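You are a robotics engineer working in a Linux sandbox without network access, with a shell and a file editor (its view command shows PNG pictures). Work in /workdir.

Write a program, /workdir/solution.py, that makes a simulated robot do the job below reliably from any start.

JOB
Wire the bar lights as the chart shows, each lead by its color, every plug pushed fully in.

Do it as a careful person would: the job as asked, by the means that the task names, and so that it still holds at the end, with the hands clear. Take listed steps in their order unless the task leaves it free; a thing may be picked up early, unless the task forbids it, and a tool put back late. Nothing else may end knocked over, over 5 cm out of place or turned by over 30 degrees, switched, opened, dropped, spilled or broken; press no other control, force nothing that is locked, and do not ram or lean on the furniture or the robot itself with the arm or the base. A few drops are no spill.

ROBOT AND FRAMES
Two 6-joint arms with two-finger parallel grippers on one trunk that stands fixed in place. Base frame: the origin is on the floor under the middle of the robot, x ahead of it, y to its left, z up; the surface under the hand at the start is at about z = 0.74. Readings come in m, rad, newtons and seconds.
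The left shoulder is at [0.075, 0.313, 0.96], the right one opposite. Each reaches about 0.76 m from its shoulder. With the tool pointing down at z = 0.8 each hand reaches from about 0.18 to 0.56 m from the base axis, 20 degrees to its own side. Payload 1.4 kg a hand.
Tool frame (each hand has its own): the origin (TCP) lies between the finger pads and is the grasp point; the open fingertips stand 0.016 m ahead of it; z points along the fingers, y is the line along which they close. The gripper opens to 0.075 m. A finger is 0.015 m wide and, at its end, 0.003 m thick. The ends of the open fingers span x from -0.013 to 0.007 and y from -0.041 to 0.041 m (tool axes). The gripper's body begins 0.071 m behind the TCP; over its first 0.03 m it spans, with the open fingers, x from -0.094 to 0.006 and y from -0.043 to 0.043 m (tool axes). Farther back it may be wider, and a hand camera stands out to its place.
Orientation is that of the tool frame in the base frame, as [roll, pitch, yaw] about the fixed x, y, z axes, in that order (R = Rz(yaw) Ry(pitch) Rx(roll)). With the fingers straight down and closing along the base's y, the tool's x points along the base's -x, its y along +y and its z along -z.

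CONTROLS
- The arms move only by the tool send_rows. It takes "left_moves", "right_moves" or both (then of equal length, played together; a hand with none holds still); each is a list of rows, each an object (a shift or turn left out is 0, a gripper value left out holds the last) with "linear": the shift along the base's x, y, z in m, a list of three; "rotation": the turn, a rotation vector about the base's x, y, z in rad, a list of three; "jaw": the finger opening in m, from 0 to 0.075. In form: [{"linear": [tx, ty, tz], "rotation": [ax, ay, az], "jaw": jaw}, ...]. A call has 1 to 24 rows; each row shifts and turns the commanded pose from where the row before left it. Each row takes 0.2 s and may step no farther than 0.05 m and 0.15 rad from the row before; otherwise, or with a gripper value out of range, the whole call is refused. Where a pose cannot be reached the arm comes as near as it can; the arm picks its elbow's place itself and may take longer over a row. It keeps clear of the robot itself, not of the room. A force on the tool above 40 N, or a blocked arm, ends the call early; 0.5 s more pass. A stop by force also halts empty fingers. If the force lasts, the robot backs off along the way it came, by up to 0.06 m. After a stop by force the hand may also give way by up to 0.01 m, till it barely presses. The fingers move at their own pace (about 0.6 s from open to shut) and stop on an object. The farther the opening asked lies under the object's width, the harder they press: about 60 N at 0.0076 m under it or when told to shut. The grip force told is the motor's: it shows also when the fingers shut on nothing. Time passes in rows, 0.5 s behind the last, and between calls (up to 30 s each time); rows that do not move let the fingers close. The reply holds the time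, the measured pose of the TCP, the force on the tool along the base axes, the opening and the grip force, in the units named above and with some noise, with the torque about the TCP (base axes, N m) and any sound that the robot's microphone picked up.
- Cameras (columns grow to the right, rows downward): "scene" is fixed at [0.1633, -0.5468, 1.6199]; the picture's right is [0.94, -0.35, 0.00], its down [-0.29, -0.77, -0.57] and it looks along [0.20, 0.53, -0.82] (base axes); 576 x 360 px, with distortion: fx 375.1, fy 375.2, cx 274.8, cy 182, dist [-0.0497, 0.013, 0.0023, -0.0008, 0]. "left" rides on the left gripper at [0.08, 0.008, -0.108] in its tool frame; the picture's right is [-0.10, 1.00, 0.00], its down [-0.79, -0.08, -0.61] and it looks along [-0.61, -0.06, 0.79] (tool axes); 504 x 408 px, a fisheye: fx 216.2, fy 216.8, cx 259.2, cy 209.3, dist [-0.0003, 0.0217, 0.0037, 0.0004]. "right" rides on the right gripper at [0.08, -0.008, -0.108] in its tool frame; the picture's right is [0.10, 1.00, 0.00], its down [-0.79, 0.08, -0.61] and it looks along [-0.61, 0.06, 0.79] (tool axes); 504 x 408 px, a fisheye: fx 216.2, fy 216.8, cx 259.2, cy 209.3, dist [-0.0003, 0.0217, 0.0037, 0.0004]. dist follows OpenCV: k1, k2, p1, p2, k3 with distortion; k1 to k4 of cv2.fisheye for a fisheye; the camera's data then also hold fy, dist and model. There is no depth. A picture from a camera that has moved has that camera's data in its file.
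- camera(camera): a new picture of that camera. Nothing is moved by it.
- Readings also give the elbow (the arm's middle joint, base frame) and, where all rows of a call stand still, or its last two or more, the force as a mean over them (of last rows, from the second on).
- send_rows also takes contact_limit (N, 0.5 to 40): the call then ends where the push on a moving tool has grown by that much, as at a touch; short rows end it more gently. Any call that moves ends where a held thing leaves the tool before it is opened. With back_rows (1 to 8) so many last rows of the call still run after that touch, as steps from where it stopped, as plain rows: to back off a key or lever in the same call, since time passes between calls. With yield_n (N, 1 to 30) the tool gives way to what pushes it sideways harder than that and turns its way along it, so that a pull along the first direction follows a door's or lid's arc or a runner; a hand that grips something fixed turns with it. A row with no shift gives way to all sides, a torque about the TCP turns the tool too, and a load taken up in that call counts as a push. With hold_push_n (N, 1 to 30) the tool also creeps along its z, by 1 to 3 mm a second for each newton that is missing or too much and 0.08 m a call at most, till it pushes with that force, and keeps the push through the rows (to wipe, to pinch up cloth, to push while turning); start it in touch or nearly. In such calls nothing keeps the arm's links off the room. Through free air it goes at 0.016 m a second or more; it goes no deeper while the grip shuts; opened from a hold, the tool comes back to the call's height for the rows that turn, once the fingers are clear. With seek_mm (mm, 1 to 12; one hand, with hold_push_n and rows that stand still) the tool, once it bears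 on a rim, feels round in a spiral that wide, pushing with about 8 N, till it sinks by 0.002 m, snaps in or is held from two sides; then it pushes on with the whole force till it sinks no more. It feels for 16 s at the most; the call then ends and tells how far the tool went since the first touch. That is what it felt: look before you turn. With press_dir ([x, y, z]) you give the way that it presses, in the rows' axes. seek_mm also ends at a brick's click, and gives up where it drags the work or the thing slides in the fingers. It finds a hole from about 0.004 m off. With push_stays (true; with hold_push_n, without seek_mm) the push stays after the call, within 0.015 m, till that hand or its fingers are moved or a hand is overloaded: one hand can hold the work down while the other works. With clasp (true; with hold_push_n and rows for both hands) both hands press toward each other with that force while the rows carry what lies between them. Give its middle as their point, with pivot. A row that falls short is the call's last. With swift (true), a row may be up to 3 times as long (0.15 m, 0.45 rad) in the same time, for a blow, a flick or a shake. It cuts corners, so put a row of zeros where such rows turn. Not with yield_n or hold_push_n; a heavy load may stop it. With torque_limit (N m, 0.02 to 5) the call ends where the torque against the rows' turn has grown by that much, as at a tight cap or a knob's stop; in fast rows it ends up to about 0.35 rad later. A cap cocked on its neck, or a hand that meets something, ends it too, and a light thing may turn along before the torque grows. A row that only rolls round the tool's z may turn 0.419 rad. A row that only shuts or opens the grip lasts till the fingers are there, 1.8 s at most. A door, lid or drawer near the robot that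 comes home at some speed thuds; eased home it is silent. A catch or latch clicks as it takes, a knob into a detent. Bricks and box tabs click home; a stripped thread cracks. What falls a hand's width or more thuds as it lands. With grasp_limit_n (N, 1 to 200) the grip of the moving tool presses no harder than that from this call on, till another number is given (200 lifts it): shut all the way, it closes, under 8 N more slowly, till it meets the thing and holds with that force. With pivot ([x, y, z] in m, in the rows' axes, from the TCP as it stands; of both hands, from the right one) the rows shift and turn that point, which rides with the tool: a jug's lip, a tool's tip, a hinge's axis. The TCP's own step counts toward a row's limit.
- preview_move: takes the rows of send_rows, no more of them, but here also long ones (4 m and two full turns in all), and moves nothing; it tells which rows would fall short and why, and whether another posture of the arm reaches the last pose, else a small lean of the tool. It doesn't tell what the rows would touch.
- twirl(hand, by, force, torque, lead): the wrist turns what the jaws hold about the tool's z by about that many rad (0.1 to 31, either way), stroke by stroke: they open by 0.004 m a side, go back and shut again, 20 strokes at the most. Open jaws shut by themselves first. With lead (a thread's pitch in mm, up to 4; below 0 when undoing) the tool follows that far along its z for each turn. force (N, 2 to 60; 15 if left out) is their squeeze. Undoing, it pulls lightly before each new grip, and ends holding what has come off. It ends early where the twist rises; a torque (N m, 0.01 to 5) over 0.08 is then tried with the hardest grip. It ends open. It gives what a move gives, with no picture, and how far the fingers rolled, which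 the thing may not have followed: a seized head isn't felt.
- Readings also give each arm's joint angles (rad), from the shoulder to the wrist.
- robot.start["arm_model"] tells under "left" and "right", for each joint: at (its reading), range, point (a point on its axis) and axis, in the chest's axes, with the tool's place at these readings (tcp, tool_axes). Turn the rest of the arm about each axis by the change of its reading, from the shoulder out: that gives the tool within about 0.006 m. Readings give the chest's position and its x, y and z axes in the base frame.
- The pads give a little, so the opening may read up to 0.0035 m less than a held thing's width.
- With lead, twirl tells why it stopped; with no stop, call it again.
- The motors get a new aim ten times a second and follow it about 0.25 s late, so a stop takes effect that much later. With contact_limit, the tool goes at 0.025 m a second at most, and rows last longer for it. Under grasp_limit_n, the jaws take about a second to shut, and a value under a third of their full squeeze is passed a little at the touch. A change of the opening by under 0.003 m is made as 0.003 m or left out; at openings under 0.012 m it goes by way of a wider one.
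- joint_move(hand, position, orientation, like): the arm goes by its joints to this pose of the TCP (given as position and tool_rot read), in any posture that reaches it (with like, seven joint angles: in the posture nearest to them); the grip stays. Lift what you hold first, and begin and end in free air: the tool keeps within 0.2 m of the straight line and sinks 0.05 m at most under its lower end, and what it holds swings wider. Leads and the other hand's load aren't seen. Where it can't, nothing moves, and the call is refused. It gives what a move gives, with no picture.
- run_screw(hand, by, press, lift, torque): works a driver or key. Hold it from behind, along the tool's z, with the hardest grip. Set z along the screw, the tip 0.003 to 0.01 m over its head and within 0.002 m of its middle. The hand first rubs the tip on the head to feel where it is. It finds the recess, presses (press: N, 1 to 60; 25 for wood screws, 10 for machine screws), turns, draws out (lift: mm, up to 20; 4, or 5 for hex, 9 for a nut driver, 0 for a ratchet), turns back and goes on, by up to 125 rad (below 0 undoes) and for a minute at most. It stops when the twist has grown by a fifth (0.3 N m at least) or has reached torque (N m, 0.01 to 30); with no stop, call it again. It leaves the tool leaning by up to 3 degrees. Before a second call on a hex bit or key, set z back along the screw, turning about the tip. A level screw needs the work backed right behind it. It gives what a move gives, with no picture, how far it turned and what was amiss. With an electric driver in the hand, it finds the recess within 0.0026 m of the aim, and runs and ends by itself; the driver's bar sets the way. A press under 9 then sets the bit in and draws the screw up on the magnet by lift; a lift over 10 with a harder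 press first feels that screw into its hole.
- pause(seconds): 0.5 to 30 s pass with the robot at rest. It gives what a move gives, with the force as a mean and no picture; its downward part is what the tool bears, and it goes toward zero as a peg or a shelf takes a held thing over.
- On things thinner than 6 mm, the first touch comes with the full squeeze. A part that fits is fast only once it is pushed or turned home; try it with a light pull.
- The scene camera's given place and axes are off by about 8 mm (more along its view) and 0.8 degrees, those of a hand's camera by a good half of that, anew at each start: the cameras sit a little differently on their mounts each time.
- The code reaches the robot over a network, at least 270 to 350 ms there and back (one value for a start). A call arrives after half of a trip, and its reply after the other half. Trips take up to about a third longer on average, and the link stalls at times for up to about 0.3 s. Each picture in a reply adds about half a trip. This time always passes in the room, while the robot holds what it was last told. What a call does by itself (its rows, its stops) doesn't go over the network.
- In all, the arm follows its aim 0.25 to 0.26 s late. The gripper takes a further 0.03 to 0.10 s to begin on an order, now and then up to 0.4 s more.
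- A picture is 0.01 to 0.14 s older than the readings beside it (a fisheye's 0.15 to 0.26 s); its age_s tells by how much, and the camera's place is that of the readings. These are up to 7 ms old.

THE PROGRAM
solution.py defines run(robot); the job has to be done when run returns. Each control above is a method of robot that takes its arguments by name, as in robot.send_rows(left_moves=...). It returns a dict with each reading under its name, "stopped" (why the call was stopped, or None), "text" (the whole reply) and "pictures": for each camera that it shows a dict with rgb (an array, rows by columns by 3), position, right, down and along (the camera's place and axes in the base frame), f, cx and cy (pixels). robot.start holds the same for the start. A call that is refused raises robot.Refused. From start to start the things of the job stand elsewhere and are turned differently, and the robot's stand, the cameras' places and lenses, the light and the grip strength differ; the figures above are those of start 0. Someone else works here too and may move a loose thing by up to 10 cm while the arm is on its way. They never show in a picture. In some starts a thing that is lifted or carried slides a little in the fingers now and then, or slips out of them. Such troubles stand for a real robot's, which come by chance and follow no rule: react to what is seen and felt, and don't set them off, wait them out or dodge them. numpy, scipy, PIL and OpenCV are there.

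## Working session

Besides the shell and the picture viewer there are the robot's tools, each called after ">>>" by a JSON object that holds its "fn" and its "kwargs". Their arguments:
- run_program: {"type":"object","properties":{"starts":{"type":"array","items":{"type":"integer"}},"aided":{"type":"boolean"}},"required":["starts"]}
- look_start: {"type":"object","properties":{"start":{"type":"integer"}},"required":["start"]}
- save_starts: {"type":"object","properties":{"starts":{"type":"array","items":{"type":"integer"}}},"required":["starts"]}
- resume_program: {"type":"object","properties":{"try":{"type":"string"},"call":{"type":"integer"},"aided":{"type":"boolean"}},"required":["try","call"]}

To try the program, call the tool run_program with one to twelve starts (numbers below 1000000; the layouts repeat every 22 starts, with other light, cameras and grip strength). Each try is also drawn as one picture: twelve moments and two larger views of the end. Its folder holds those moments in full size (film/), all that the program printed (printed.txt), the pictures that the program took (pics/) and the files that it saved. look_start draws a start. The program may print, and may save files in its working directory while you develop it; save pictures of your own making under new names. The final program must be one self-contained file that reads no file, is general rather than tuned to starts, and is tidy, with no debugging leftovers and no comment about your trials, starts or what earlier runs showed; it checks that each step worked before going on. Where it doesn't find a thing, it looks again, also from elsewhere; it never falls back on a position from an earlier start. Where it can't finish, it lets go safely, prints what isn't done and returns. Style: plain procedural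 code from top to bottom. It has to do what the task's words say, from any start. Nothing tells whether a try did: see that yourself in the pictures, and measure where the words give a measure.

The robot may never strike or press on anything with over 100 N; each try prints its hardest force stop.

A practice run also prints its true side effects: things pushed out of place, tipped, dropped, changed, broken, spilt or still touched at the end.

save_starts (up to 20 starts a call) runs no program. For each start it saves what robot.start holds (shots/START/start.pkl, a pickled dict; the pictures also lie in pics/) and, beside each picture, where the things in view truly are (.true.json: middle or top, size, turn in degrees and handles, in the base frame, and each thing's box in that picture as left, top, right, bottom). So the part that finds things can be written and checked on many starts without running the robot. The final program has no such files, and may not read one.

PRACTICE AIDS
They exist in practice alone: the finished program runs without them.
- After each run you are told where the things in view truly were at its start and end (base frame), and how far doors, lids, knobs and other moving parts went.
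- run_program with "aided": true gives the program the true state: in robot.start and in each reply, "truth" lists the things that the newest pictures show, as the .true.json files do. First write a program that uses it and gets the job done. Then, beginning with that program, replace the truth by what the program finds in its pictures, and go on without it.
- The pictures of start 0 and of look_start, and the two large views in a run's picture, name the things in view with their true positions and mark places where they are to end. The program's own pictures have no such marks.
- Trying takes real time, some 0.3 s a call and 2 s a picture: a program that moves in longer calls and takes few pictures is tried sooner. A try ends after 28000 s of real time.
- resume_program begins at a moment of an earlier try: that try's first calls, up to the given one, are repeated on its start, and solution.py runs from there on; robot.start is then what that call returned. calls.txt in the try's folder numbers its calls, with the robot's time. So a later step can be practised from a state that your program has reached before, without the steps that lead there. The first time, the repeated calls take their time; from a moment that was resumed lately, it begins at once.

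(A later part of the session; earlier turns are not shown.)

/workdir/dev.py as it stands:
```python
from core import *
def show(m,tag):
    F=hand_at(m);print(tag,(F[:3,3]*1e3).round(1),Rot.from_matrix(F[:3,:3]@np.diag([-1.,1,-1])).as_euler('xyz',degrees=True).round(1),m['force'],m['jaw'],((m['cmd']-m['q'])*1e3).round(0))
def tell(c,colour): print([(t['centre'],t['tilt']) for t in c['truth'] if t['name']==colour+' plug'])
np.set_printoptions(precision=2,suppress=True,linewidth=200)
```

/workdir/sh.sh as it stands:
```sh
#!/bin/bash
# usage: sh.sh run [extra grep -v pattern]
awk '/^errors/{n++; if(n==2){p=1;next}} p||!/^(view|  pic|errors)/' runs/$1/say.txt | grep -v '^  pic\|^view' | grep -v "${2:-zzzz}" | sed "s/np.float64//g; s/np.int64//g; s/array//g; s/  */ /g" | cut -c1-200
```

```bash
cd /workdir/s; cat p5*.py p6*.py
```

```text
# ---------------------------------------------------------------- taking plugs up and laying them down

FINGERTIP = np.array([.0005, 0, .016])
OPENING = .022
# Grips on a lying plug: from the pin's side (1) or the cord's (0), pitch, roll about the plug.
GRIPS = list(product([0], (30, 24, 38, 12, 0), range(-30, 31, 5))) + list(product([1], (0, 12, 24), range(-30, 31, 5)))
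PLAIN_GRIP = (0, 30, 0)


def fit_to_insert(grip):
    return grip[0] == 0 and grip[1] > 20 and abs(grip[2]) <= 15


def grip_on(plug, grip, above=0):
    """The tool's pose for this grip: the fingertips level with the plug's underside, or that much above it."""
    back, pitch, roll = grip
    axes = turn(np.radians(roll) * X)
    hand = frame((.002 if back else -.004) * X, axes) @ hand_pose([0, 0, 0], 180 * back, pitch) @ frame(-FINGERTIP)
    tips = np.concatenate([finger_points(OPENING, side)[0] for side in (-1, 1)])
    return plug @ shifted(hand, (above - .006 - place(hand, tips)[:, 2].min()) * axes[:, 2] / axes[2, 2])


def held_by(grip):
    """Where a plug taken with this grip lies in the tool's frame."""
    return np.linalg.inv(grip_on(lying(0, 0, 0), (*grip[:2], 0))) @ lying(0, 0, 0)


def before_socket(socket, held, distance):
    """The tool's pose at which the held plug's pin points at the socket from this distance."""
    return frame([-distance, SOCKETS[socket], HOLE_HEIGHT] - PIN_TIP) @ np.linalg.inv(held)


def can_insert(arm, socket, grip):
    poses = [before_socket(socket, held_by(grip), distance) for distance in (.04, -.025)]
    return fit_to_insert(grip) and reaches(arm, poses, .12)


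def room_for(plug, grip):
    return clearance(place(grip_on(plug, grip), gripper_points(OPENING)))


def crowded(plug, colour):
    """Whether another lead lies where the fingertips have to go."""
    spots = place(plug, np.array(list(product(np.arange(-11, 8), (-14, -12, -10, -8, 8, 10, 12, 14), [0]))) * MM)
    return other_leads(colour)[tuple(cells(spots).T)].sum() > 4


def best_grip(plug, colour, socket, worst=9.):
    """The cheapest way to take a plug that is to go to the socket, as cost, arm and grip; None where there is none."""
    options, tight = [], crowded(plug, colour)
    for arm in ARMS.values():
        serves = {pitch: can_insert(arm, socket, (0, pitch, 0)) for pitch in (0, 12, 24, 30, 38)}
        for grip in GRIPS:
            cost = abs(grip[2]) / 12 + abs(grip[1] - 30 * (1 - grip[0])) / 50 + 2 * (not (fit_to_insert(grip) and serves[grip[1]]))
            options.append((cost + 2 * tight + (arm['side'] > 0) * (plug[0, 3] > .03), arm, grip))
    best = None
    for cost, arm, grip in sorted(options, key=lambda option: option[0]):
        if cost >= worst:
            break
        room = room_for(plug, grip)
        cost += max(0, .005 - room) / .002
        if cost < worst and room > 0 and reaches(arm, [grip_on(plug, grip), grip_on(plug, grip, .045)]):
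            best, worst = (cost, arm, grip), cost
    return best


def holding(arm):
    return .007 < arm['jaw'] < .0135


def overhead_view(arm, plug, yaw):
    """Joint readings from which the hand's camera looks down on the plug, with the hand turned about by yaw."""
    options, free, mount = [], unhidden(arm, OPENING, 8), mount_of(arm)
    for _ in range(900):
        aside, height = RNG.normal(0, .04, 2), RNG.uniform(.15, .24)
        angles = RNG.uniform([-115, -5, -15], [115, 35, 15])
        hand = hand_pose([0, 0, 0], *angles)
        hand[:3, 3] = plug[:3, 3] + [*aside, height] - (hand @ mount)[:3, 3]
        if sharpness(arm['lens'], free, hand @ mount, place(plug, 2.4 * BODY * [1, 1, 0])).min() > .5:
            options.append((np.linalg.norm(aside) * 10 + height * 5 + abs((angles[0] - yaw + 180) % 360 - 180) / 150, hand))
    for _, hand in sorted(options, key=lambda option: option[0]):
        if headroom(hand, OPENING) > .025 and reaches(arm, [hand]):
            return joints_for(arm, hand)


def look_again(robot, arm, colour, plug):
    """A picture from where the hand is, and the plug as it shows there; None where it is no longer there."""
    picture = look(robot, arm)
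    LOOSE[colour] = [(pose, max(doubt, 3) if pose is plug else doubt) for pose, doubt in LOOSE[colour]]
    note_plugs(picture)
    near = [pose for pose, _ in LOOSE[colour] if np.linalg.norm(gap(pose, plug) * [1, 1, 1, 0, 0, .05]) < .03]
    return picture, near[0] if near else None


def can_take(arm, plug, grip):
    return plug is not None and room_for(plug, grip) > -.002 and reaches(arm, [grip_on(plug, grip, up) for up in (0, .045)], .02)


def forget(colour, plug):
    LOOSE[colour] = [(pose, doubt) for pose, doubt in LOOSE[colour] if np.linalg.norm(pose[:2, 3] - plug[:2, 3]) > .02]


def take(robot, arm, colour, plug, grip):
    """Looks at the plug from two sides, grips it and lifts it. False where it has moved or the grip fails."""
    pictures = []
    if travel(robot, arm, overhead_view(arm, plug, np.degrees(yaw_of(plug)) + 180 * grip[0]), OPENING):
        picture, plug = look_again(robot, arm, colour, plug)
        pictures.append(picture)
    if not can_take(arm, plug, grip) or not travel(robot, arm, joints_for(arm, grip_on(plug, grip, .045), margin=0), OPENING):
        return False
    if pictures:
        pictures.append(look(robot, arm))
        table_view(pictures[1])
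        raised = fit_raised(pictures, colour, plug)
    else:
        raised = look_again(robot, arm, colour, plug)[1]
    if raised is not None and not can_take(arm, raised, grip):
        raised = lying(*raised[:2, 3], yaw_of(raised), raised[2, 3] - .006)
        if not can_take(arm, raised, grip):
            return False
    forget(colour, plug)
    if raised is None:
        return False
    above = .004 if crowded(raised, colour) else -.003
    glide(robot, arm, [grip_on(raised, grip, .018)])
    settle(robot, arm, grip_on(raised, grip, .018), .002, 3)
    glide(robot, arm, [grip_on(raised, grip, above)], .3)
    say('down', raised[:3, :3].T @ gap(hand_at(arm), grip_on(raised, grip))[:3] * 1e3, above, arm['force'])  #DEV
    set_jaw(robot, arm, 0)
    say('shut', raised[:3, :3].T @ gap(hand_at(arm), grip_on(raised, grip))[:3] * 1e3, arm['jaw'])  #DEV
    if not holding(arm):
        set_jaw(robot, arm, OPENING)
    glide(robot, arm, [grip_on(raised, grip, .045)], .4)
    if not holding(arm):
        LOOSE[colour].append((plug, 6.))
    return holding(arm)


def resting_place(arm, grip, colour, socket, other, wish):
    """A clear spot near wish where this hand can lay its plug down and from which the plug can be put in."""
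    free = cv2.distanceTransform(np.uint8(~other_leads(colour)), cv2.DIST_L2, 3) * MM
    options = []
    for x, y, yaw in RNG.uniform([-.14, wish[1] - .15, -2.3], [-.045, wish[1] + .15, 2.3], (2000, 3)):
        plug = lying(x, y, yaw)
        along = place(plug, np.outer([.015, 0, -.015, -.05, -.11], X))
        away = plug[:2, 3] - other[:2]
        if along[3, 0] > -.175 and along[4, 0] < -.035 and -.38 < y < .33 and np.linalg.norm(away) < .35:
            bend = abs(np.angle(np.exp(1j * yaw) / complex(*away)))
            options.append((np.linalg.norm(plug[:2, 3] - wish[:2]) / .1 + bend + abs(yaw) / 2
                            + max(0, .028 - free[tuple(cells(along[:3]).T)].min()) / .003, plug))
    usable = []
    for _, plug in sorted(options, key=lambda option: option[0]):
        if len(usable) < 60 and reaches(arm, [grip_on(plug, grip), grip_on(plug, grip, .05)]) and room_for(plug, grip) > .005:
            usable.append(plug)
            if all(best_grip(plug @ frame([0, 0, 0], heading(off)), colour, socket, .6) for off in (-15, 15)):
                return plug
    return min(usable, key=lambda plug: abs(yaw_of(plug)), default=lying(-.1, arm['side'] * .15, np.pi * grip[0]))


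def lay_down(robot, arm, colour, grip, plug):
    """Lowers the held plug to the table at this pose and leaves it there."""
    say('rest', plug[:2, 3] * 1e3, np.degrees(yaw_of(plug)).round())  #DEV
    travel(robot, arm, joints_for(arm, grip_on(plug, grip, .05), margin=0), pace=.6)
    glide(robot, arm, [grip_on(plug, grip, .001)], .4)
    set_jaw(robot, arm, OPENING)
    glide(robot, arm, [grip_on(plug, grip, .05)], .4)
    LOOSE[colour].append((plug, 6.))


def carry_over(robot, arm, grip, colour, other):
    """Hoists a whole lead by the held plug and sets its other end down before the bar. Gives that end's place."""
    hand, path = hand_at(arm), [arm['q']]
    way = np.r_[(other - hand[:3, 3])[:2], 0]
    for angle in np.radians([15, 30, 45, 60, 75]):
        spot = hand[:3, 3] + way * .7 * (1 - np.cos(angle)) + .49 * np.sin(angle) * Z
        path.append(nearest(arm, frame(np.minimum(spot, [.13, 1, 1]), hand[:3, :3]), path[-1], .01))
    axes = grip_on(lying(0, 0, np.radians(100 if grip[0] else 50)), grip)[:3, :3]
    seed = np.array([arm['side'] * .6, .7, 1.4, .5, 1.57, 0])
    for y in np.arange(-.35, 0, .03):
        landing, down = np.array([-.095, y, 0]), [seed]
        for height, ahead in ((.47, 0), (.4, 0), (.33, 0), (.27, .04), (.2, .11)):
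            for _ in range(2):
                droop = .045 * (hand_at(arm, down[-1]) @ held_by(grip))[:3, 0] * [1, 1, 0]
                spot = landing + droop + [0, ahead, height]
                q = nearest(arm, frame(spot, axes), down[-1], .01)
                down[-1] = q
            down.append(q)
            if np.linalg.norm(hand_at(arm, q)[:3, 3] - spot) > .02:
                break
        else:
            break
    say('over', hand_at(arm, path[-1])[:3, 3] * 1e3, landing * 1e3, (hand_at(arm, down[0]) @ held_by(grip))[:3, 0])  #DEV
    LOOSE[colour] = [(lying(*landing[:2], -np.pi / 2), 9.)]
    CLUTTER[colour][:] = False
    for stretch, pace in ((path[1:], .6), (down[:1], .5), (down[1:-1], .4)):
        if holding(arm):
            drive(robot, arm, stretch, pace)
    return landing


def rake(robot, colour, plug):
    """Drags a plug that the fingers cannot get around toward open table, by pressing on its top."""
    way = np.array([.115 if plug[0, 3] > .03 else -.09, np.clip(plug[1, 3], -.33, .3), plug[2, 3]]) - plug[:3, 3]
    way /= np.linalg.norm(way) + 1e-9
    options = []
    for arm, yaw, pitch, off in product(ARMS.values(), range(-60, 61, 15), range(0, 36, 4), (0, .003, .006)):
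        hand = hand_pose(plug[:3, 3] + off * way + .008 * Z, yaw, pitch) @ frame(-FINGERTIP)
        room = min(.006, clearance(place(hand, gripper_points(0))))
        options.append((off / .003 - room / .002 + abs(yaw) / 90 + abs(pitch - 16) / 40 - arm['side'] * plug[1, 3], room, arm, hand))
    for _, room, arm, hand in sorted(options, key=lambda option: option[0]):
        if room > 0 and reaches(arm, [hand, shifted(hand, .05 * Z)]):
            say('rake', arm['name'], hand[:3, 2], room)  #DEV
            travel(robot, arm, joints_for(arm, shifted(hand, .05 * Z)), 0)
            glide(robot, arm, [shifted(hand, .008 * Z)])
            settle(robot, arm, shifted(hand, .008 * Z), .0015, 3)
            path = [arm['q']]
            for stroke, height in ((0, -.009), (.012, -.009), (.024, -.009), (.036, -.009), (.036, .03)):
                path.append(nearest(arm, shifted(hand, stroke * way + height * Z), path[-1], .01))
            drive(robot, arm, path[1:5], .15)
            say('raked', gap(hand_at(arm), hand)[:3] * 1e3, arm['force'])  #DEV
            drive(robot, arm, [nearest(arm, shifted(hand_at(arm), .05 * Z), arm['q'], .01)], .4)
            forget(colour, plug)
            LOOSE[colour].append((shifted(plug, .015 * way), 6.))
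            return True
    return False


# ---------------------------------------------------------------- plugging in

TOUCH = 5                      # N
GIVE = .0017                   # how much farther the readings go than the pin does, under that touch
SEAT = -.0135                  # where the middle of a plug lies when it is home
TOP_EDGES = np.array([[-.0125, 0, .0064], [.0122, 0, .006]])
# Mixtures of red, green and blue that fall off where a plug of each colour ends.
HUES = dict(black=(-.3, -.3, -.3), yellow=(.6, .4, -1), green=(-.7, 1, -.3), red=(1, -.6, -.4), blue=(-.6, -.4, 1))
# The firm pushes, as forces row by row. Each eases off again before its call ends.
PUSHES = [np.interp(range(25), rows, forces) for rows, forces in (
    ((0, 10, 16, 23), (TOUCH, 20, 21, TOUCH)), ((0, 6, 10, 12, 14, 20), (TOUCH, 19, 20, 28, 20, TOUCH)))]
AIMS = [(0, 0), (0, 0), (0, 0), (0, 2), (0, -2), (2, 0), (-2, 0)]      # mm to the left and up, try by try


def top_edges(arm, picture, colour):
    """The picture rows at which the held plug's top face begins, past its dark rear face, and ends."""
    rows = np.arange(-25, 50, .25)
    near, far = project(picture, mount_of(arm), place(held_by(PLAIN_GRIP), TOP_EDGES))
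    strip = near + rows[:, None, None] * (far - near) / (far - near)[1] + np.outer(np.arange(-4, 5), [1, 0])
    rgb = np.median(sample(np.float32(picture['rgb']) / 255, strip, cv2.INTER_CUBIC), 1).clip(0)
    grey, hue = [gaussian_filter1d(v, 2.5) for v in (rgb.mean(1), rgb @ HUES[colour])]
    options = []
    for i, j in product(argrelmax(np.gradient(grey))[0], argrelmax(-np.gradient(hue))[0]):
        if 8 < i < 180 and 30 < j - i < 96 and j < len(rows) - 10:
            contrast = (grey[i + 8] - grey[i - 8]) / (grey[i + 8] + .05)
            options.append((max(contrast, 0) * (hue[i + 8:j - 7].min() - hue[j + 8]), i, j))
    score, i, j = max(options, default=(0, 0, 0))
    say('edges', near[1] + rows[[i, j]], round(score, 3))  #DEV
    return near[1] + rows[[i, j]] if score > .025 else None


def held_pose(arm, grip, edges, felt):
    """The plug's pose in the tool's frame, from those rows and, if known, the pin's tip as a touch has felt it."""
    nominal, mount = held_by(grip), mount_of(arm)

    def pose(x):
        return nominal @ frame([x[0] * .002, 0, x[1] * .0015], heading(0, x[2] * 3))

    def misfit(x):
        seen = [] if edges is None else (project(arm['lens'], mount, place(pose(x), TOP_EDGES))[:, 1] - edges) / .25
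        return np.r_[x, seen, [] if felt is None else (place(pose(x), PIN_TIP) - felt) @ nominal[:3, 0] / .0004]

    return pose(least_squares(misfit, np.zeros(3)).x)


def pin_from(arm, held, socket):
    """Where the pin's tip is, measured from the socket's mouth."""
    return place(hand_at(arm) @ held, PIN_TIP) - [0, SOCKETS[socket], HOLE_HEIGHT]


def push(robot, arm, held, forces):
    """Presses the pin ahead with these forces, one a row. The soft joints are led by the torque each has to bear."""
    hand = hand_at(arm)
    lever = place(hand @ held, PIN_TIP) - hand[:3, 3]
    lead = forward(arm, arm['q'])[1].T @ np.r_[X, np.cross(lever, X)] / STIFFNESS
    path = [arm['command'] + (force - forces[0]) * lead for force in forces]
    send(robot, arm, rows_through(arm, path))
    arm['command'] = arm['q'] if arm['cut short'] else path[-1]


def nose_in(robot, arm, held, socket, aside):
    """Feeds the pin toward the socket in short steps, mending its aim at each, till something holds it back."""
    stuck = 0
    for distance in (.011, .006, .002, -.002, -.005, -.008):
        glide(robot, arm, [shifted(before_socket(socket, held, distance), aside)], .2)
        tip = pin_from(arm, held, socket)
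        say('  nose', distance * 1e3, (tip - aside) * 1e3)  #DEV
        stuck += tip[0] < min(-distance - .002, .005) and distance < .003
        if stuck > (np.linalg.norm((tip - aside)[1:]) > .0018) or not holding(arm):
            break


def drive_home(robot, arm, held, socket):
    """Pushes the pin in from a touch and eases off. Tells how much deeper it got, and whether the plug is home."""
    push(robot, arm, held, np.linspace(0, TOUCH, 7))
    first, gain, home = pin_from(arm, held, socket), 0, False
    say('touch', first * 1e3, arm['force'])  #DEV
    arm['snapped'] = False
    for forces in PUSHES:
        if home or arm['cut short'] or not holding(arm):
            break
        push(robot, arm, held, forces)
        gain = pin_from(arm, held, socket)[0] - first[0]
        home = arm['snapped'] or (gain > .0055 and holding(arm))
        say('push', pin_from(arm, held, socket) * 1e3, round(gain * 1e3, 1), home, arm['force'], gap(hand_at(arm), before_socket(socket, held, 0))[3:] * 57)  #DEV
        if gain < .0013:
            break
    if not arm['cut short']:
        push(robot, arm, held, np.linspace(TOUCH, 0, 5))
    return first[0], gain, home


def leave_socket(robot, arm):
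    set_jaw(robot, arm, OPENING)
    glide(robot, arm, [shifted(hand_at(arm), [-.015, 0, .05])], .4)


def draw_out(robot, arm, held, socket, anchor):
    """Lifts the cord clear of the table and away from the bar, so that its loop comes to lie off the sockets."""
    plug = frame([-.2, SOCKETS[anchor] + .1 * np.sign(SOCKETS[socket] - SOCKETS[anchor]), .21])
    seed = joints_for(arm, before_socket(socket, held, .04), margin=0)
    travel(robot, arm, nearest(arm, plug @ np.linalg.inv(held), seed, .03), pace=.6)


def show_plug(robot, arm, held, colour, socket):
    """Looks at the held plug against the chart's white paper. Gives the rows of its top face."""
    plug = frame([-.055, np.clip(SOCKETS[socket], -.17, .17), .125])
    travel(robot, arm, joints_for(arm, plug @ np.linalg.inv(held), margin=0), pace=.6)
    return top_edges(arm, look(robot, arm), colour) if holding(arm) else None


def plug_in(robot, arm, colour, socket, grip):
    """Puts the held plug into the socket and lets go of it. False where it has to be taken anew."""
    held, felt, edges = held_by(grip), None, None
    for anchor in [s for s in SEATED if SEATED[s] == colour and abs(SOCKETS[s] - SOCKETS[socket]) < .15]:
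        draw_out(robot, arm, held, socket, anchor)
    for attempt, (y, z) in enumerate(AIMS):
        before, edges = edges, show_plug(robot, arm, held_by(grip), colour, socket)
        if before is None or edges is None or abs(edges - before).max() > 1.5:
            felt = None
        held = held_pose(arm, grip, edges, felt)
        slip = gap(np.linalg.inv(held_by(grip)) @ held, np.eye(4))
        say('held', slip[[0, 2, 4]] * [1e3, 1e3, 57])  #DEV
        if not holding(arm) or (edges is None and attempt) or (abs(slip[[0, 2, 4]]) > [.008, .007, .2]).any():
            return False
        glide(robot, arm, [shifted(before_socket(socket, held, .025), .04 * Z), before_socket(socket, held, .02)])
        picture = look(robot, arm)
        LOG.append(('held', colour, socket, held))  #DEV
        learn_from(arm, picture, picture['eye'])
        drift = (hand_at(arm) @ held - picture['eye'] @ np.linalg.inv(mount_of(arm)) @ held)[:3, 3]
        nose_in(robot, arm, held, socket, drift * [0, 1, 1] + np.array([0, y, z]) * MM)
        depth, gain, home = drive_home(robot, arm, held, socket)
        if home:
            leave_socket(robot, arm)
            SEATED[socket] = colour
            return True
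        felt = place(held, PIN_TIP - (depth - GIVE) * X) if gain < .0013 else felt
        glide(robot, arm, [shifted(hand_at(arm), shift) for shift in ([-.02, 0, 0], [-.03, 0, .04])], .3)
    return False


# ---------------------------------------------------------------- checking

def stands_out(picture, colour, socket):
    """How far the plug stands out of the socket; inf where it is not there."""
    eye, points, tint = patch(picture, colour, np.array([-.02, SOCKETS[socket]]), 26)
    options = []
    for out, aside in product(np.arange(-3, 11, .5) * MM, np.arange(-3, 4) * MM):
        edge = beyond([0, SEAT - out, SOCKETS[socket] + aside, 0, HOLE_HEIGHT - .006], eye, points)
        inside = .5 - .5 * np.tanh(edge)
        options.append((inside @ (.5 - tint), out, tint[edge < -1].sum() / max(100, (edge < -1).sum())))
    _, out, filled = min(options)
    say('out', socket, round(out * 1e3, 1), round(filled, 2))  #DEV
    return out if filled > .7 else np.inf


def survey(robot, sockets):
    """Looks down on these plugs, and tells how far each stands out. Only those that are home stay in SEATED."""
    y = np.mean([SOCKETS[socket] for socket in sockets])
    arm = min(ARMS.values(), key=lambda arm: abs(arm['points'][0, 1] + arm['errors'][13] - y))
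    travel(robot, arm, nearest(arm, hand_pose([.04, y, .12], 0, 30), np.array([0, .7, 1.4, .5, 1.57, 0])), OPENING)
    picture = look(robot, arm)
    learn_from(arm, picture, picture['eye'])
    colours = {socket: SEATED.pop(socket) for socket in sockets}
    table_view(picture)
    outs = {socket: stands_out(picture, colour, socket) for socket, colour in colours.items()}
    SEATED.update({socket: colours[socket] for socket in sockets if outs[socket] < .0025})
    return arm, outs


def press_again(robot, arm, colour, socket, out):
    """Grips a plug that hangs part way in its socket and pushes it home."""
    plug = frame([SEAT - out, SOCKETS[socket], HOLE_HEIGHT])
    if travel(robot, arm, joints_for(arm, grip_on(plug, PLAIN_GRIP, .04)), OPENING):
        settle(robot, arm, grip_on(plug, PLAIN_GRIP, .018), .0015)
        settle(robot, arm, grip_on(plug, PLAIN_GRIP), .0015, 2)
        set_jaw(robot, arm, 0)
        drive_home(robot, arm, held_by(PLAIN_GRIP), socket)
        leave_socket(robot, arm)
    SEATED[socket] = colour


def check_plugs(robot, chart):
    """Looks at every plug that was put in, and presses those again that are not fully home."""
    names = list(SOCKETS)
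    for group in (names[:3], names[3:7], names[7:]):
        for last in (False, False, True):
            sockets = [socket for socket in group if socket in SEATED]
            arm, outs = survey(robot, sockets) if sockets else (None, {})
            loose = [socket for socket in sockets if socket not in SEATED and outs[socket] < .01]
            if last or not loose:
                break
            for socket in loose:
                press_again(robot, arm, chart[socket], socket, outs[socket])
```

```bash
cd /workdir/s; cat p9*.py dev.py
```

```text
# ---------------------------------------------------------------- the job

def read_chart(robot):
    """The colour that belongs in each socket, by the plugs that the chart draws; None where it cannot be made out."""
    for name, y, z in (('right', -.02, .23), ('left', .02, .23), ('left', .08, .2), ('right', -.08, .2)):
        arm, options = ARMS[name], []
        travel(robot, arm, joints_for(arm, hand_pose([.02, y, z], 0, 60)), 0)
        picture = look(robot, arm)
        for aside, up in product(np.arange(-8, 9, 2) * MM, np.arange(-6, 7, 3) * MM):
            spots = [[(CHART_FOOT + CHART_LEAN * row, CHART_SCALE * middle + aside + across, row)
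                      for row in CHART_ROW + up + np.array([-.005, 0, .005]) for across in (-.002, 0, .002, .012)]
                     for middle in SOCKETS.values()]
            rgb = sample(np.float32(picture['rgb']), project(picture, picture['eye'], np.array(spots)))
            paper = np.median(rgb[:, 3::4], (0, 1)) + 1
            likes = np.repeat(tints(np.delete(rgb, np.s_[3::4], 1) / paper).mean(2), 2, 0).T
            choice = linear_sum_assignment(-likes)[1]
            options.append((likes[range(10), choice].min(), [COLOURS[k // 2] for k in choice]))
        surety, colours = max(options)
        say('chart', round(surety, 2), colours)  #DEV
        if surety > .5:
            return dict(zip(SOCKETS, colours))


def wire(robot, colour, ends):
    """Brings a lead's plugs into its two sockets, the left plug into the left one."""
    for attempt in range(14):
        sockets = [s for s in ends if s not in SEATED]
        if not sockets:
            return True
        plugs = sorted(find_plugs(robot, colour, len(sockets)), key=lambda plug: -plug[1, 3])
        if not plugs:
            return False
        hoist = len(sockets) == 2 and (len(plugs) < 2 or max(plug[0, 3] for plug in plugs) > .03)
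        options = []
        for plug, socket in zip(plugs, sockets[:1] * 2 if hoist else sockets):
            way = best_grip(plug, colour, socket) or (20, None, None)
            options.append((way[0] if hoist else abs(plug[1, 3] - SOCKETS[socket]), way[1], way[2], plug, socket))
        say('==', colour, [(o[3][:2, 3] * 1e3, np.degrees(yaw_of(o[3])).round(), round(o[0], 2), o[1] and o[1]['name'], o[2]) for o in options])  #DEV
        _, arm, grip, plug, socket = min(options, key=lambda option: option[0])
        if arm is None:
            if not rake(robot, colour, plug):
                return False
            continue
        others = [np.array([-.03, SOCKETS[s], 0]) for s in ends if s in SEATED] + [p[:3, 3] for p in plugs if p is not plug]
        other, wish = (others + [place(plug, -.3 * X)])[0], plug[:3, 3]
        if not take(robot, arm, colour, plug, grip):
            continue
        level = (*grip[:2], 0)
        if hoist:
            other = carry_over(robot, arm, level, colour, other)
            wish = other + .35 * Y
        if holding(arm) and can_insert(arm, socket, grip) and plug_in(robot, arm, colour, socket, level):
            note_plugs(look(robot, arm))
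        elif holding(arm):
            lay_down(robot, arm, colour, level, resting_place(arm, level, colour, socket, other, wish))
        for pose, doubt in LOOSE[colour][:]:
            forget(colour, pose)
            LOOSE[colour].append((pose, max(doubt, 3)))
    return all(s in SEATED for s in ends)


def wire_all(robot, chart):
    """Wires the leads that lie before the bar first, and of crossing leads the upper one."""
    ends = {colour: [socket for socket in chart if chart[socket] == colour] for colour in COLOURS}
    waiting = [colour for colour in COLOURS if any(socket not in SEATED for socket in ends[colour])]
    while waiting:
        front = [colour for colour in waiting
                 if any(plug[0, 3] < 0 for plug in find_plugs(robot, colour, sum(s not in SEATED for s in ends[colour])))]
        say('buried', [(c, buried(c)) for c in waiting], front)  #DEV
        colour = min(front or waiting, key=lambda colour: buried(colour) > 8)
        waiting.remove(colour)
        if not wire(robot, colour, ends[colour]):
            say('FAILED', colour)


def job(robot):
    for name in ('left', 'right'):
        ARMS[name] = new_arm(robot.start, name)
    chart = all(study_bar(robot, arm) for arm in ARMS.values()) and read_chart(robot)
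    for _ in range(3):
        if chart and len(SEATED) < len(SOCKETS):
            wire_all(robot, chart)
            check_plugs(robot, chart)
    for arm in ARMS.values():
        park(robot, arm)


import pickle, time, traceback
np.set_printoptions(precision=1, suppress=True, linewidth=200)
LOG = []
TEXT = []
def say(*a): TEXT.append(' '.join(map(str, a)))
def state(arm): return {k: np.copy(arm[k]) for k in ('q', 'slack', 'errors', 'jaw', 'command')}
def log_move(arm, reply):
    extra = [l for l in reply['text'].split('\n') if not l.startswith(('left_', 'right_', 'chest', 'time', 'left joints', 'right joints', 'stops so far', 'stopped in'))]
    if extra or reply['stopped']: say('  !', reply['time'], reply['stopped'], extra)
    LOG.append(('move', arm['name'], {k: v for k, v in reply.items() if k not in ('text', 'truth')}, state(arm)))
def log_picture(arm, picture, reply):
    say('  pic', sum(e[0] == 'pic' for e in LOG), 'call', sum(e[0] in ('pic', 'move') for e in LOG) + 1, arm['name'])
    LOG.append(('pic', arm['name'], dict(picture), state(arm), reply.get('truth'), dict(SEATED)))
def dump(robot):
    pickle.dump((LOG, ARMS, robot.start), open('log.pkl', 'wb')); open('say.txt', 'w').write('\n'.join(TEXT))
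def show(arm, tag):
    F = hand_at(arm); say(tag, F[:3, 3] * 1e3, Rotation.from_matrix(F[:3, :3] @ np.diag([-1., 1, -1])).as_euler('xyz', degrees=True), arm['force'], arm['jaw'])
def run(robot):
    try: job(robot)
    except Exception: print(traceback.format_exc()[-900:])
    print('seated', len(SEATED), 'takes', sum(t.startswith('shut') for t in TEXT), 'pushes', sum(t.startswith('touch') for t in TEXT))
    dump(robot)
def restore(d, n):
    """State as at picture number n of try d."""
    L, A, S = pickle.load(open('/workdir/runs/%s/log.pkl' % d, 'rb'))
    ARMS.update(A)
    k = [i for i, e in enumerate(L) if e[0] == 'pic'][n]
    for e in L[:k + 1]:
        if e[0] in ('pic', 'move'): ARMS[e[1]].update(e[3], jaw=float(e[3]['jaw']), parked=e[1] != L[k][1])
    for a in ARMS.values(): a['parked'] = a['name'] != L[k][1]
    SEATED.update(L[k][5])
    return ARMS[L[k][1]]
```

>>> {"fn": "run_program", "kwargs": {"starts": [12,0,2,10], "aided": true}}

```text
start 12: the program ran to its end; ended at 1385 s after 569 calls; force stops 0; side effects: none; picture: runs/031_start12/film.png
truly, at the start (base frame, m): black lead middle [0.343, -0.024, 0.743]; black plug middle [0.311, 0.165, 0.746], turned -21.0 degrees; black plug middle [0.374, -0.213, 0.746], turned 1.0 degrees; yellow lead middle [0.437, 0.023, 0.743]; yellow plug middle [0.421, 0.214, 0.746], turned -35.0 degrees; yellow plug middle [0.453, -0.168, 0.746], turned -53.0 degrees; green lead middle [0.543, -0.038, 0.743]; green plug middle [0.535, -0.23, 0.746], turned 41.0 degrees; red lead middle [0.554, -0.105, 0.744]; red plug middle [0.544, 0.086, 0.748], turned -172.0 degrees; red plug middle [0.537, -0.295, 0.746], turned -8.0 degrees; blue lead middle [0.591, -0.023, 0.743];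 blue plug middle [0.572, 0.167, 0.746], turned 111.0 degrees; blue plug middle [0.607, -0.214, 0.746], turned 49.0 degrees; main breaker middle [0.35, 0.47, 0.774], turned -90.0 degrees; brown mailer left front ear middle [0.327, -0.593, 0.741], turned to -0.0 degrees (shut 90.0, open 0.0)
truly, at the end (base frame, m): black lead middle [0.35, 0.191, 0.752]; black plug middle [0.451, 0.236, 0.765], turned -86.0 degrees; black plug middle [0.451, 0.158, 0.765], turned 33.0 degrees; yellow lead middle [0.369, 0.115, 0.751]; yellow plug middle [0.452, 0.118, 0.765], turned 116.0 degrees; yellow plug middle [0.452, 0.056, 0.764], turned -163.0 degrees; green lead middle [0.369, -0.088, 0.749]; green plug middle [0.452, 0.02, 0.765], turned -21.0 degrees; green plug middle [0.451, -0.205, 0.764], turned 176.0 degrees; red lead middle [0.353, -0.057, 0.75]; red plug middle [0.452, -0.016, 0.765], turned -135.0 degrees; red plug middle [0.451, -0.125, 0.764], turned 175.0 degrees; blue lead middle [0.368, -0.172, 0.75]; blue plug middle [0.452, -0.285, 0.765], turned -28.0 degrees; blue plug middle [0.452, -0.052, 0.765], turned 162.0 degrees; main breaker middle [0.35, 0.47, 0.774], turned -90.0 degrees
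truly, parts that move: brown mailer left front ear turns from 90 (shut) to 0 (open) degrees: -0 at the start, -0 to -0 on the way, -0 at the end; brown mailer left inner wall turns from 90 (shut) to 0 (open) degrees: 0 at the start, 0 to 0 on the way, 0 at the end; brown mailer left wall top turns from 90 (shut) to 0 (open) degrees: -0 at the start, -0 to -0 on the way, -0 at the end; brown mailer left outer wall turns from 90 (shut) to 0 (open) degrees: -0 at the start, -0 to -0 on the way, -0 at the end
seated 10 takes 17 pushes 12

start 0: the program ran to its end; ended at 954 s after 409 calls; force stops 1, the hardest at 40 N; side effects: none; picture: runs/031_start0/film.png
truly, at the start (base frame, m): black lead middle [0.344, 0.192, 0.743]; black plug middle [0.345, 0.384, 0.746], turned -31.0 degrees; black plug middle [0.343, 0.001, 0.746], turned -9.0 degrees; yellow lead middle [0.41, 0.105, 0.743]; yellow plug middle [0.4, 0.296, 0.746], turned -36.0 degrees; yellow plug middle [0.421, -0.087, 0.746], turned -55.0 degrees; green lead middle [0.568, 0.192, 0.744]; green plug middle [0.572, 0.383, 0.746], turned -104.0 degrees; green plug middle [0.592, 0.002, 0.746], turned -80.0 degrees; red lead middle [0.577, 0.119, 0.743]; red plug middle [0.581, 0.308, 0.746], turned -172.0 degrees; red plug middle [0.544, -0.069, 0.746], turned 7.0 degrees; blue lead middle [0.618, 0.089, 0.743]; blue plug middle [0.619, 0.28, 0.746], turned 13.0 degrees; blue plug middle [0.618, -0.103, 0.746], turned 11.0 degrees; brown mailer left front ear middle [0.327, -0.493, 0.741], turned to -0.0 degrees (shut 90.0, open 0.0)
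truly, at the end (base frame, m): black lead middle [0.365, 0.26, 0.753]; black plug middle [0.452, 0.335, 0.765], turned 42.0 degrees; black plug middle [0.451, 0.258, 0.765], turned -20.0 degrees; yellow lead middle [0.357, 0.162, 0.748]; yellow plug middle [0.452, 0.218, 0.765], turned 22.0 degrees; yellow plug middle [0.451, 0.156, 0.764], turned 178.0 degrees; green lead middle [0.366, 0.006, 0.749]; green plug middle [0.451, -0.105, 0.764], turned 3.0 degrees; green plug middle [0.452, 0.12, 0.765], turned 148.0 degrees; red lead middle [0.351, 0.037, 0.75]; red plug middle [0.451, 0.084, 0.764], turned 1.0 degrees; red plug middle [0.452, -0.025, 0.764], turned -170.0 degrees; blue lead middle [0.371, -0.077, 0.749]; blue plug middle [0.452, -0.185, 0.764], turned -7.0 degrees; blue plug middle [0.452, 0.048, 0.765], turned 160.0 degrees; main breaker middle [0.35, 0.57, 0.774], turned -90.0 degrees
truly, parts that move: brown mailer left front ear turns from 90 (shut) to 0 (open) degrees: -0 at the start, -0 to -0 on the way, -0 at the end; brown mailer left inner wall turns from 90 (shut) to 0 (open) degrees: 0 at the start, 0 to 0 on the way, 0 at the end
seated 10 takes 12 pushes 11

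start 2: the program ran to its end; ended at 1153 s after 443 calls; force stops 0; side effects: none; picture: runs/031_start2/film.png
truly, at the start (base frame, m): black lead middle [0.375, 0.094, 0.743]; black plug middle [0.357, 0.285, 0.746], turned -25.0 degrees; black plug middle [0.394, -0.097, 0.746], turned -3.0 degrees; yellow lead middle [0.446, -0.012, 0.743]; yellow plug middle [0.486, 0.175, 0.746], turned -51.0 degrees; yellow plug middle [0.407, -0.2, 0.746], turned -70.0 degrees; green lead middle [0.651, 0.108, 0.743]; green plug middle [0.664, 0.299, 0.746], turned -35.0 degrees; green plug middle [0.638, -0.083, 0.746], turned -13.0 degrees; red lead middle [0.594, -0.041, 0.743]; red plug middle [0.603, -0.232, 0.746], turned -24.0 degrees; blue lead middle [0.679, 0.03, 0.743]; blue plug middle [0.679, 0.222, 0.746], turned -54.0 degrees; blue plug middle [0.679, -0.162, 0.746], turned -28.0 degrees; brown mailer left front ear middle [0.377, -0.543, 0.741], turned to -0.0 degrees (shut 90.0, open 0.0); brown mailer left inner wall middle [0.453, -0.479, 0.741], turned to 0.0 degrees (shut 90.0, open 0.0)
truly, at the end (base frame, m): black lead middle [0.4, 0.248, 0.749]; black plug middle [0.502, 0.285, 0.764], turned 17.0 degrees; black plug middle [0.502, 0.208, 0.765], turned -175.0 degrees; yellow lead middle [0.4, 0.14, 0.75]; yellow plug middle [0.502, 0.168, 0.765], turned 4.0 degrees; yellow plug middle [0.502, 0.106, 0.765], turned -169.0 degrees; green lead middle [0.417, -0.043, 0.749]; green plug middle [0.501, 0.07, 0.764], turned 12.0 degrees; green plug middle [0.502, -0.155, 0.764], turned 156.0 degrees; red lead middle [0.404, -0.009, 0.75]; red plug middle [0.501, 0.034, 0.764], turned 14.0 degrees; red plug middle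 [0.502, -0.075, 0.765], turned 179.0 degrees; blue lead middle [0.682, 0.03, 0.743]; blue plug middle [0.689, 0.222, 0.746], turned 1.0 degrees; blue plug middle [0.691, -0.161, 0.746], turned 5.0 degrees; main breaker middle [0.4, 0.52, 0.774], turned -90.0 degrees
truly, parts that move: brown mailer left front ear turns from 90 (shut) to 0 (open) degrees: -0 at the start, -0 to -0 on the way, -0 at the end; brown mailer left inner wall turns from 90 (shut) to 0 (open) degrees: 0 at the start, 0 to 0 on the way, 0 at the end; brown mailer front wall turns from 90 (shut) to 0 (open) degrees: 0 at the start, 0 to 0 on the way, 0 at the end; brown mailer left wall top turns from 90 (shut) to 0 (open) degrees: -0 at the start, -0 to -0 on the way, -0 at the end; brown mailer left outer wall turns from 90 (shut) to 0 (open) degrees: -0 at the start, -0 to -0 on the way, -0 at the end
seated 8 takes 11 pushes 9

start 10: the program ran to its end; ended at 822 s after 351 calls; force stops 0; side effects: none; picture: runs/031_start10/film.png
truly, at the start (base frame, m): black lead middle [0.436, -0.063, 0.743]; black plug middle [0.425, 0.128, 0.746], turned -27.0 degrees; black plug middle [0.446, -0.255, 0.746], turned -6.0 degrees; yellow lead middle [0.357, -0.101, 0.743]; yellow plug middle [0.348, 0.091, 0.746], turned -37.0 degrees; yellow plug middle [0.365, -0.292, 0.746], turned -55.0 degrees; green lead middle [0.551, -0.125, 0.743]; green plug middle [0.546, 0.065, 0.746], turned -9.0 degrees; green plug middle [0.557, -0.314, 0.746], turned -82.0 degrees; red lead middle [0.551, -0.198, 0.744]; red plug middle [0.54, -0.008, 0.746], turned -54.0 degrees; red plug middle [0.544, -0.389, 0.746], turned -35.0 degrees; blue lead middle [0.605, -0.132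, 0.743]; blue plug middle [0.618, 0.059, 0.746], turned -57.0 degrees; blue plug middle [0.591, -0.323, 0.746], turned -22.0 degrees; main breaker middle [0.35, 0.37, 0.774], turned -90.0 degrees
truly, at the end (base frame, m): black lead middle [0.36, 0.066, 0.751]; black plug middle [0.452, 0.135, 0.764], turned 24.0 degrees; black plug middle [0.452, 0.058, 0.765], turned -142.0 degrees; yellow lead middle [0.35, -0.023, 0.749]; yellow plug middle [0.452, 0.018, 0.764], turned 20.0 degrees; yellow plug middle [0.452, -0.044, 0.764], turned 175.0 degrees; green lead middle [0.366, -0.194, 0.749]; green plug middle [0.452, -0.305, 0.764], turned 5.0 degrees; green plug middle [0.452, -0.08, 0.764], turned 177.0 degrees; red lead middle [0.351, -0.17, 0.75]; red plug middle [0.452, -0.225, 0.764], turned -16.0 degrees; red plug middle [0.451, -0.116, 0.764], turned -158.0 degrees; blue lead middle [0.368, -0.271, 0.749]; blue plug middle [0.452, -0.385, 0.765], turned 13.0 degrees; blue plug middle [0.451, -0.152, 0.764], turned 176.0 degrees; neutral bar middle [0.325, 0.525, 0.748], turned -90.0 degrees
truly, parts that move: brown mailer left inner wall turns from 90 (shut) to 0 (open) degrees: 0 at the start, 0 to 0 on the way, 0 at the end; brown mailer left wall top turns from 90 (shut) to 0 (open) degrees: -0 at the start, -0 to -0 on the way, -0 at the end; brown mailer left front ear turns from 90 (shut) to 0 (open) degrees: -0 at the start, -0 to -0 on the way, -0 at the end; brown mailer left outer wall turns from 90 (shut) to 0 (open) degrees: -0 at the start, -0 to -0 on the way, -0 at the end
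seated 10 takes 10 pushes 10
```

```bash
cd /workdir; ./sh.sh 031_start2 nose | tail -120
```

```text
raised [ 0.1 -158.8 255.4 94.1 1.3 -0.3] 0.3 660
down [-2.8 -3.8 0.1] -0.003 [0.4 0.1 5.3]
shut [-2.8 -1.3 -0.3] 0.0109
edges [192.3 206.3] 0.371
held [0.8 0.9 1. ]
touch [ 2.5 -0.5 0.9] [-8.1 0.3 1.9]
 ! 394.1 None ['heard: snap']
push [ 9.3 -0.6 1.2] 6.7 True [-3.9 0.1 1.7] [ 0. -0.9 -0.1]
== black [(([-140.9, -58.2]), (-84.0), (0.24), 'left', (0, 30, 0))]
raised [ 0.2 -141.5 -58.6 -85.2 0.9 2.1] 0.26 690
down [ 1.4 -0.2 0.2] -0.003 [-0.6 1.1 6.1]
shut [ 1. -2.9 -0. ] 0.0109
edges [188.5 203.5] 0.388
held [-0.6 -0.8 0.3]
touch [ 6.2 0.3 -0.2] [-6.7 0.8 2. ]
 ! 451.7 None ['heard: snap']
push [13.1 -0.2 0.2] 6.9 True [-4.7 0.6 3.6] [-0.1 -1. -0. ]
buried [('green', (7)), ('red', (45)), ('blue', (41))] []
== green [(([147.3, 267.9]), (84.0), (2.25), 'left', (0, 30, -15)), (([ 123.5, -114.1]), (-94.0), (4.15), 'right', (1, 24, 20))]
raised [ -0.3 150.1 269.6 84.6 -3.4 2.1] 0.17 639
== green [(([148.8, 269.1]), (85.0), (2.25), 'left', (0, 30, -15)), (([ 123.5, -114.1]), (-94.0), (4.15), 'right', (1, 24, 20))]
raised [ -0.4 149.9 269.1 84.2 -2.4 0.8] 0.19 664
down [-0.2 -2.9 0.4] -0.003 [-4.8 0.2 1.6]
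shut [-0.1 -3.5 0.7] 0.0109
over [125.1 65.6 525. ] [ -95. -350. 0.] [0.8 0.5 0.3]
edges [186.5 202.5] 0.072
held [-1.3 -1.5 -0.9]
touch [2.3 0.9 0.3] [-5.9 0.5 -0.4]
push [5.6 0.6 0.5] 3.3 False [-4.8 -0.1 0.4] [ 0.2 -0.4 -0. ]
 ! 542.2 None ['heard: snap']
push [9.3 0.2 1.2] 7.0 True [-2.3 -1.4 1.6] [ 0. -1.2 0. ]
== green [(([-111.3, -245.4]), (-68.0), (0.06), 'right', (0, 30, 0))]
raised [ -0.3 -110.5 -248.3 -69. 1.2 4. ] 0.15 610
down [-0.6 0.5 0.2] -0.003 [-0.3 1. 6.5]
shut [-0.2 -2.1 0.3] 0.0109
edges [198.2 212.2] 0.085
held [0.7 0.9 0.3]
touch [4.7 0.3 0.6] [-6.2 0.1 -0.5]
 ! 603.4 None ['heard: snap']
push [11.1 0.9 0.5] 6.4 True [-6.5 -1.7 -0.7] [-0.2 -0.8 0.1]
buried [('red', (47)), ('blue', (41))] []
== red [(([ 68.5, 121.3]), (92.0), 20, None, None), (([ 89.2, -263.1]), (-88.0), 20, None, None)]
rake left [ 0.2 0.2 -0.9] 0.000684847479966548
raked [ 33.5 5.9 -12.7] [ 8.7 -2.8 1.9]
== red [(([ 74.9, 118.9]), (91.0), 20, None, None), (([ 89.2, -263.1]), (-88.0), 20, None, None)]
rake left [ 0.3 0. -1. ] 0.006
raked [39.2 1.4 -6.6] [-2.2 0.3 0.4]
== red [(([ 77.4, 122. ]), (89.0), 20, None, None), (([ 89.2, -263.1]), (-88.0), 20, None, None)]
rake left [ 0.3 0. -1. ] 0.0055097919769191775
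raked [ 40.1 0.5 -11.8] [ 4.1 -0.5 0.5]
== red [(([ 81. , 120.9]), (88.0), 20, None, None), (([ 89.2, -263.1]), (-88.0), 20, None, None)]
rake left [ 0.3 0. -0.9] 0.006
raked [39.6 -0.1 -6.7] [ 5.8 -2.3 -0.2]
== red [(([ 95.3, 119.6]), (82.0), (4.89), 'left', (1, 24, -10)), (([ 89.2, -263.1]), (-88.0), 20, None, None)]
raised [ -0.7 95.9 120. 80.9 -0.1 -8.4] 0.26 601
down [ 0.6 1.7 -1.4] -0.003 [-2.8 0.4 1.7]
shut [ 0.3 -0.9 -1. ] 0.0109
over [ 86.7 -73.6 527.5] [ -95. -350. 0.] [ 0.1 0.4 -0.9]
rest [-64.8 -23.1] 76.0
== red [(([-63. , -21.4]), (101.0), (0.02), 'right', (0, 30, 0)), (([-144.6, -382.6]), (-90.0), (0.28), 'right', (0, 30, 0))]
raised [ -1.1 -66.8 -25.3 91.3 4.9 -21. ] 0.23 504
down [ 1.1 -0.3 -0.7] -0.003 [2.8 3.3 0.4]
shut [ 0.8 -0.5 -1.3] 0.0109
edges [200.7 212.7] 0.082
held [1.3 1.6 3. ]
touch [ 6.6 -0.3 -0.9] [-8.7 -1.9 0.1]
 ! 837.9 None ['heard: snap']
push [13.3 -0.5 -0.5] 6.7 True [-2.7 1.2 -2.4] [ 0.4 -1.7 -0.3]
== red [(([-139.7, -267.5]), (-81.0), (0.16), 'right', (0, 30, 0))]
raised [ -0.5 -140.4 -268.5 -81.4 0.7 4.5] 0.18 599
down [ 1.9 -1.5 1.4] -0.003 [-2.1 0. 6.5]
shut [ 2.4 -4.3 1.1] 0.0109
edges [194.7 209.7] 0.081
held [-0.5 -0.6 -0.5]
touch [ 7.4 0.4 -0.6] [-7.8 -1.3 0.8]
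 ! 899.2 None ['heard: snap']
push [13.6 0.2 -0.5] 6.2 True [-6.1 -0.5 0.2] [-0.2 -0.9 0.1]
buried [('blue', (4))] []
== blue [(([163.9, 191.6]), (88.0), (4.91), 'left', (1, 12, -20)), (([ 165.6, -193.2]), (-90.0), (6.74), 'right', (1, 12, 30))]
raised [ -0.4 164.2 191.1 84.8 -1.7 -6.5] 0.2 652
down [ 0.6 -0.9 3.3] -0.003 [-10. 1.7 0.2]
shut [ 0.9 -7.3 13.7] 0.0
== blue [(([173.5, 191.3]), (83.0), 20, None, None), (([ 165.6, -193.2]), (-90.0), (6.74), 'right', (1, 12, 30))]
down [-0.2 2.3 -1. ] -0.003 [-5.3 -0.4 0.4]
shut [-0.8 6.9 3.2] 0.0
== blue [(([173.1, 190.6]), (82.0), 20, None, None), (([ 176.3, -192. ]), (-82.0), 20, None, None)]
rake left [ 0.5 -0.1 -0.8] 0.006
raked [-31.5 -1.1 -12.6] [ 5.3 -0.1 -1.2]
== blue [(([175.3, 190.9]), (81.0), 20, None, None), (([ 176.3, -192. ]), (-82.0), 20, None, None)]
FAILED blue
out driver OUT -0.5 1.0
out dimmer IN -0.5 1.0
out dimmer OUT -1.0 0.96
out splitter IN -1.0 0.98
out splitter A -0.5 0.97
out splitter B -1.5 0.98
out amber IN -1.5 0.97
out white IN -1.5 0.93
buried [('blue', (51))] []
== blue [(([175.3, 190.9]), (81.0), 20, None, None), (([ 176.3, -192. ]), (-82.0), 20, None, None)]
FAILED blue
out driver OUT -0.5 1.0
out dimmer IN -0.5 1.0
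out dimmer OUT -1.0 0.95
out splitter IN -1.0 0.99
out splitter A -0.5 0.97
out splitter B -1.0 0.96
out amber IN -1.5 0.96
out white IN -1.5 0.93
buried [('blue', (51))] []
== blue [(([175.3, 190.9]), (81.0), 20, None, None), (([ 176.3, -192. ]), (-82.0), 20, None, None)]
FAILED blue
out driver OUT -0.5 1.0
out dimmer IN -1.0 1.0
out dimmer OUT -1.5 0.97
out splitter IN -1.0 0.99
out splitter A -0.5 0.97
out splitter B -1.0 0.95
out amber IN -1.5 0.97
out white IN -1.5 0.95
```

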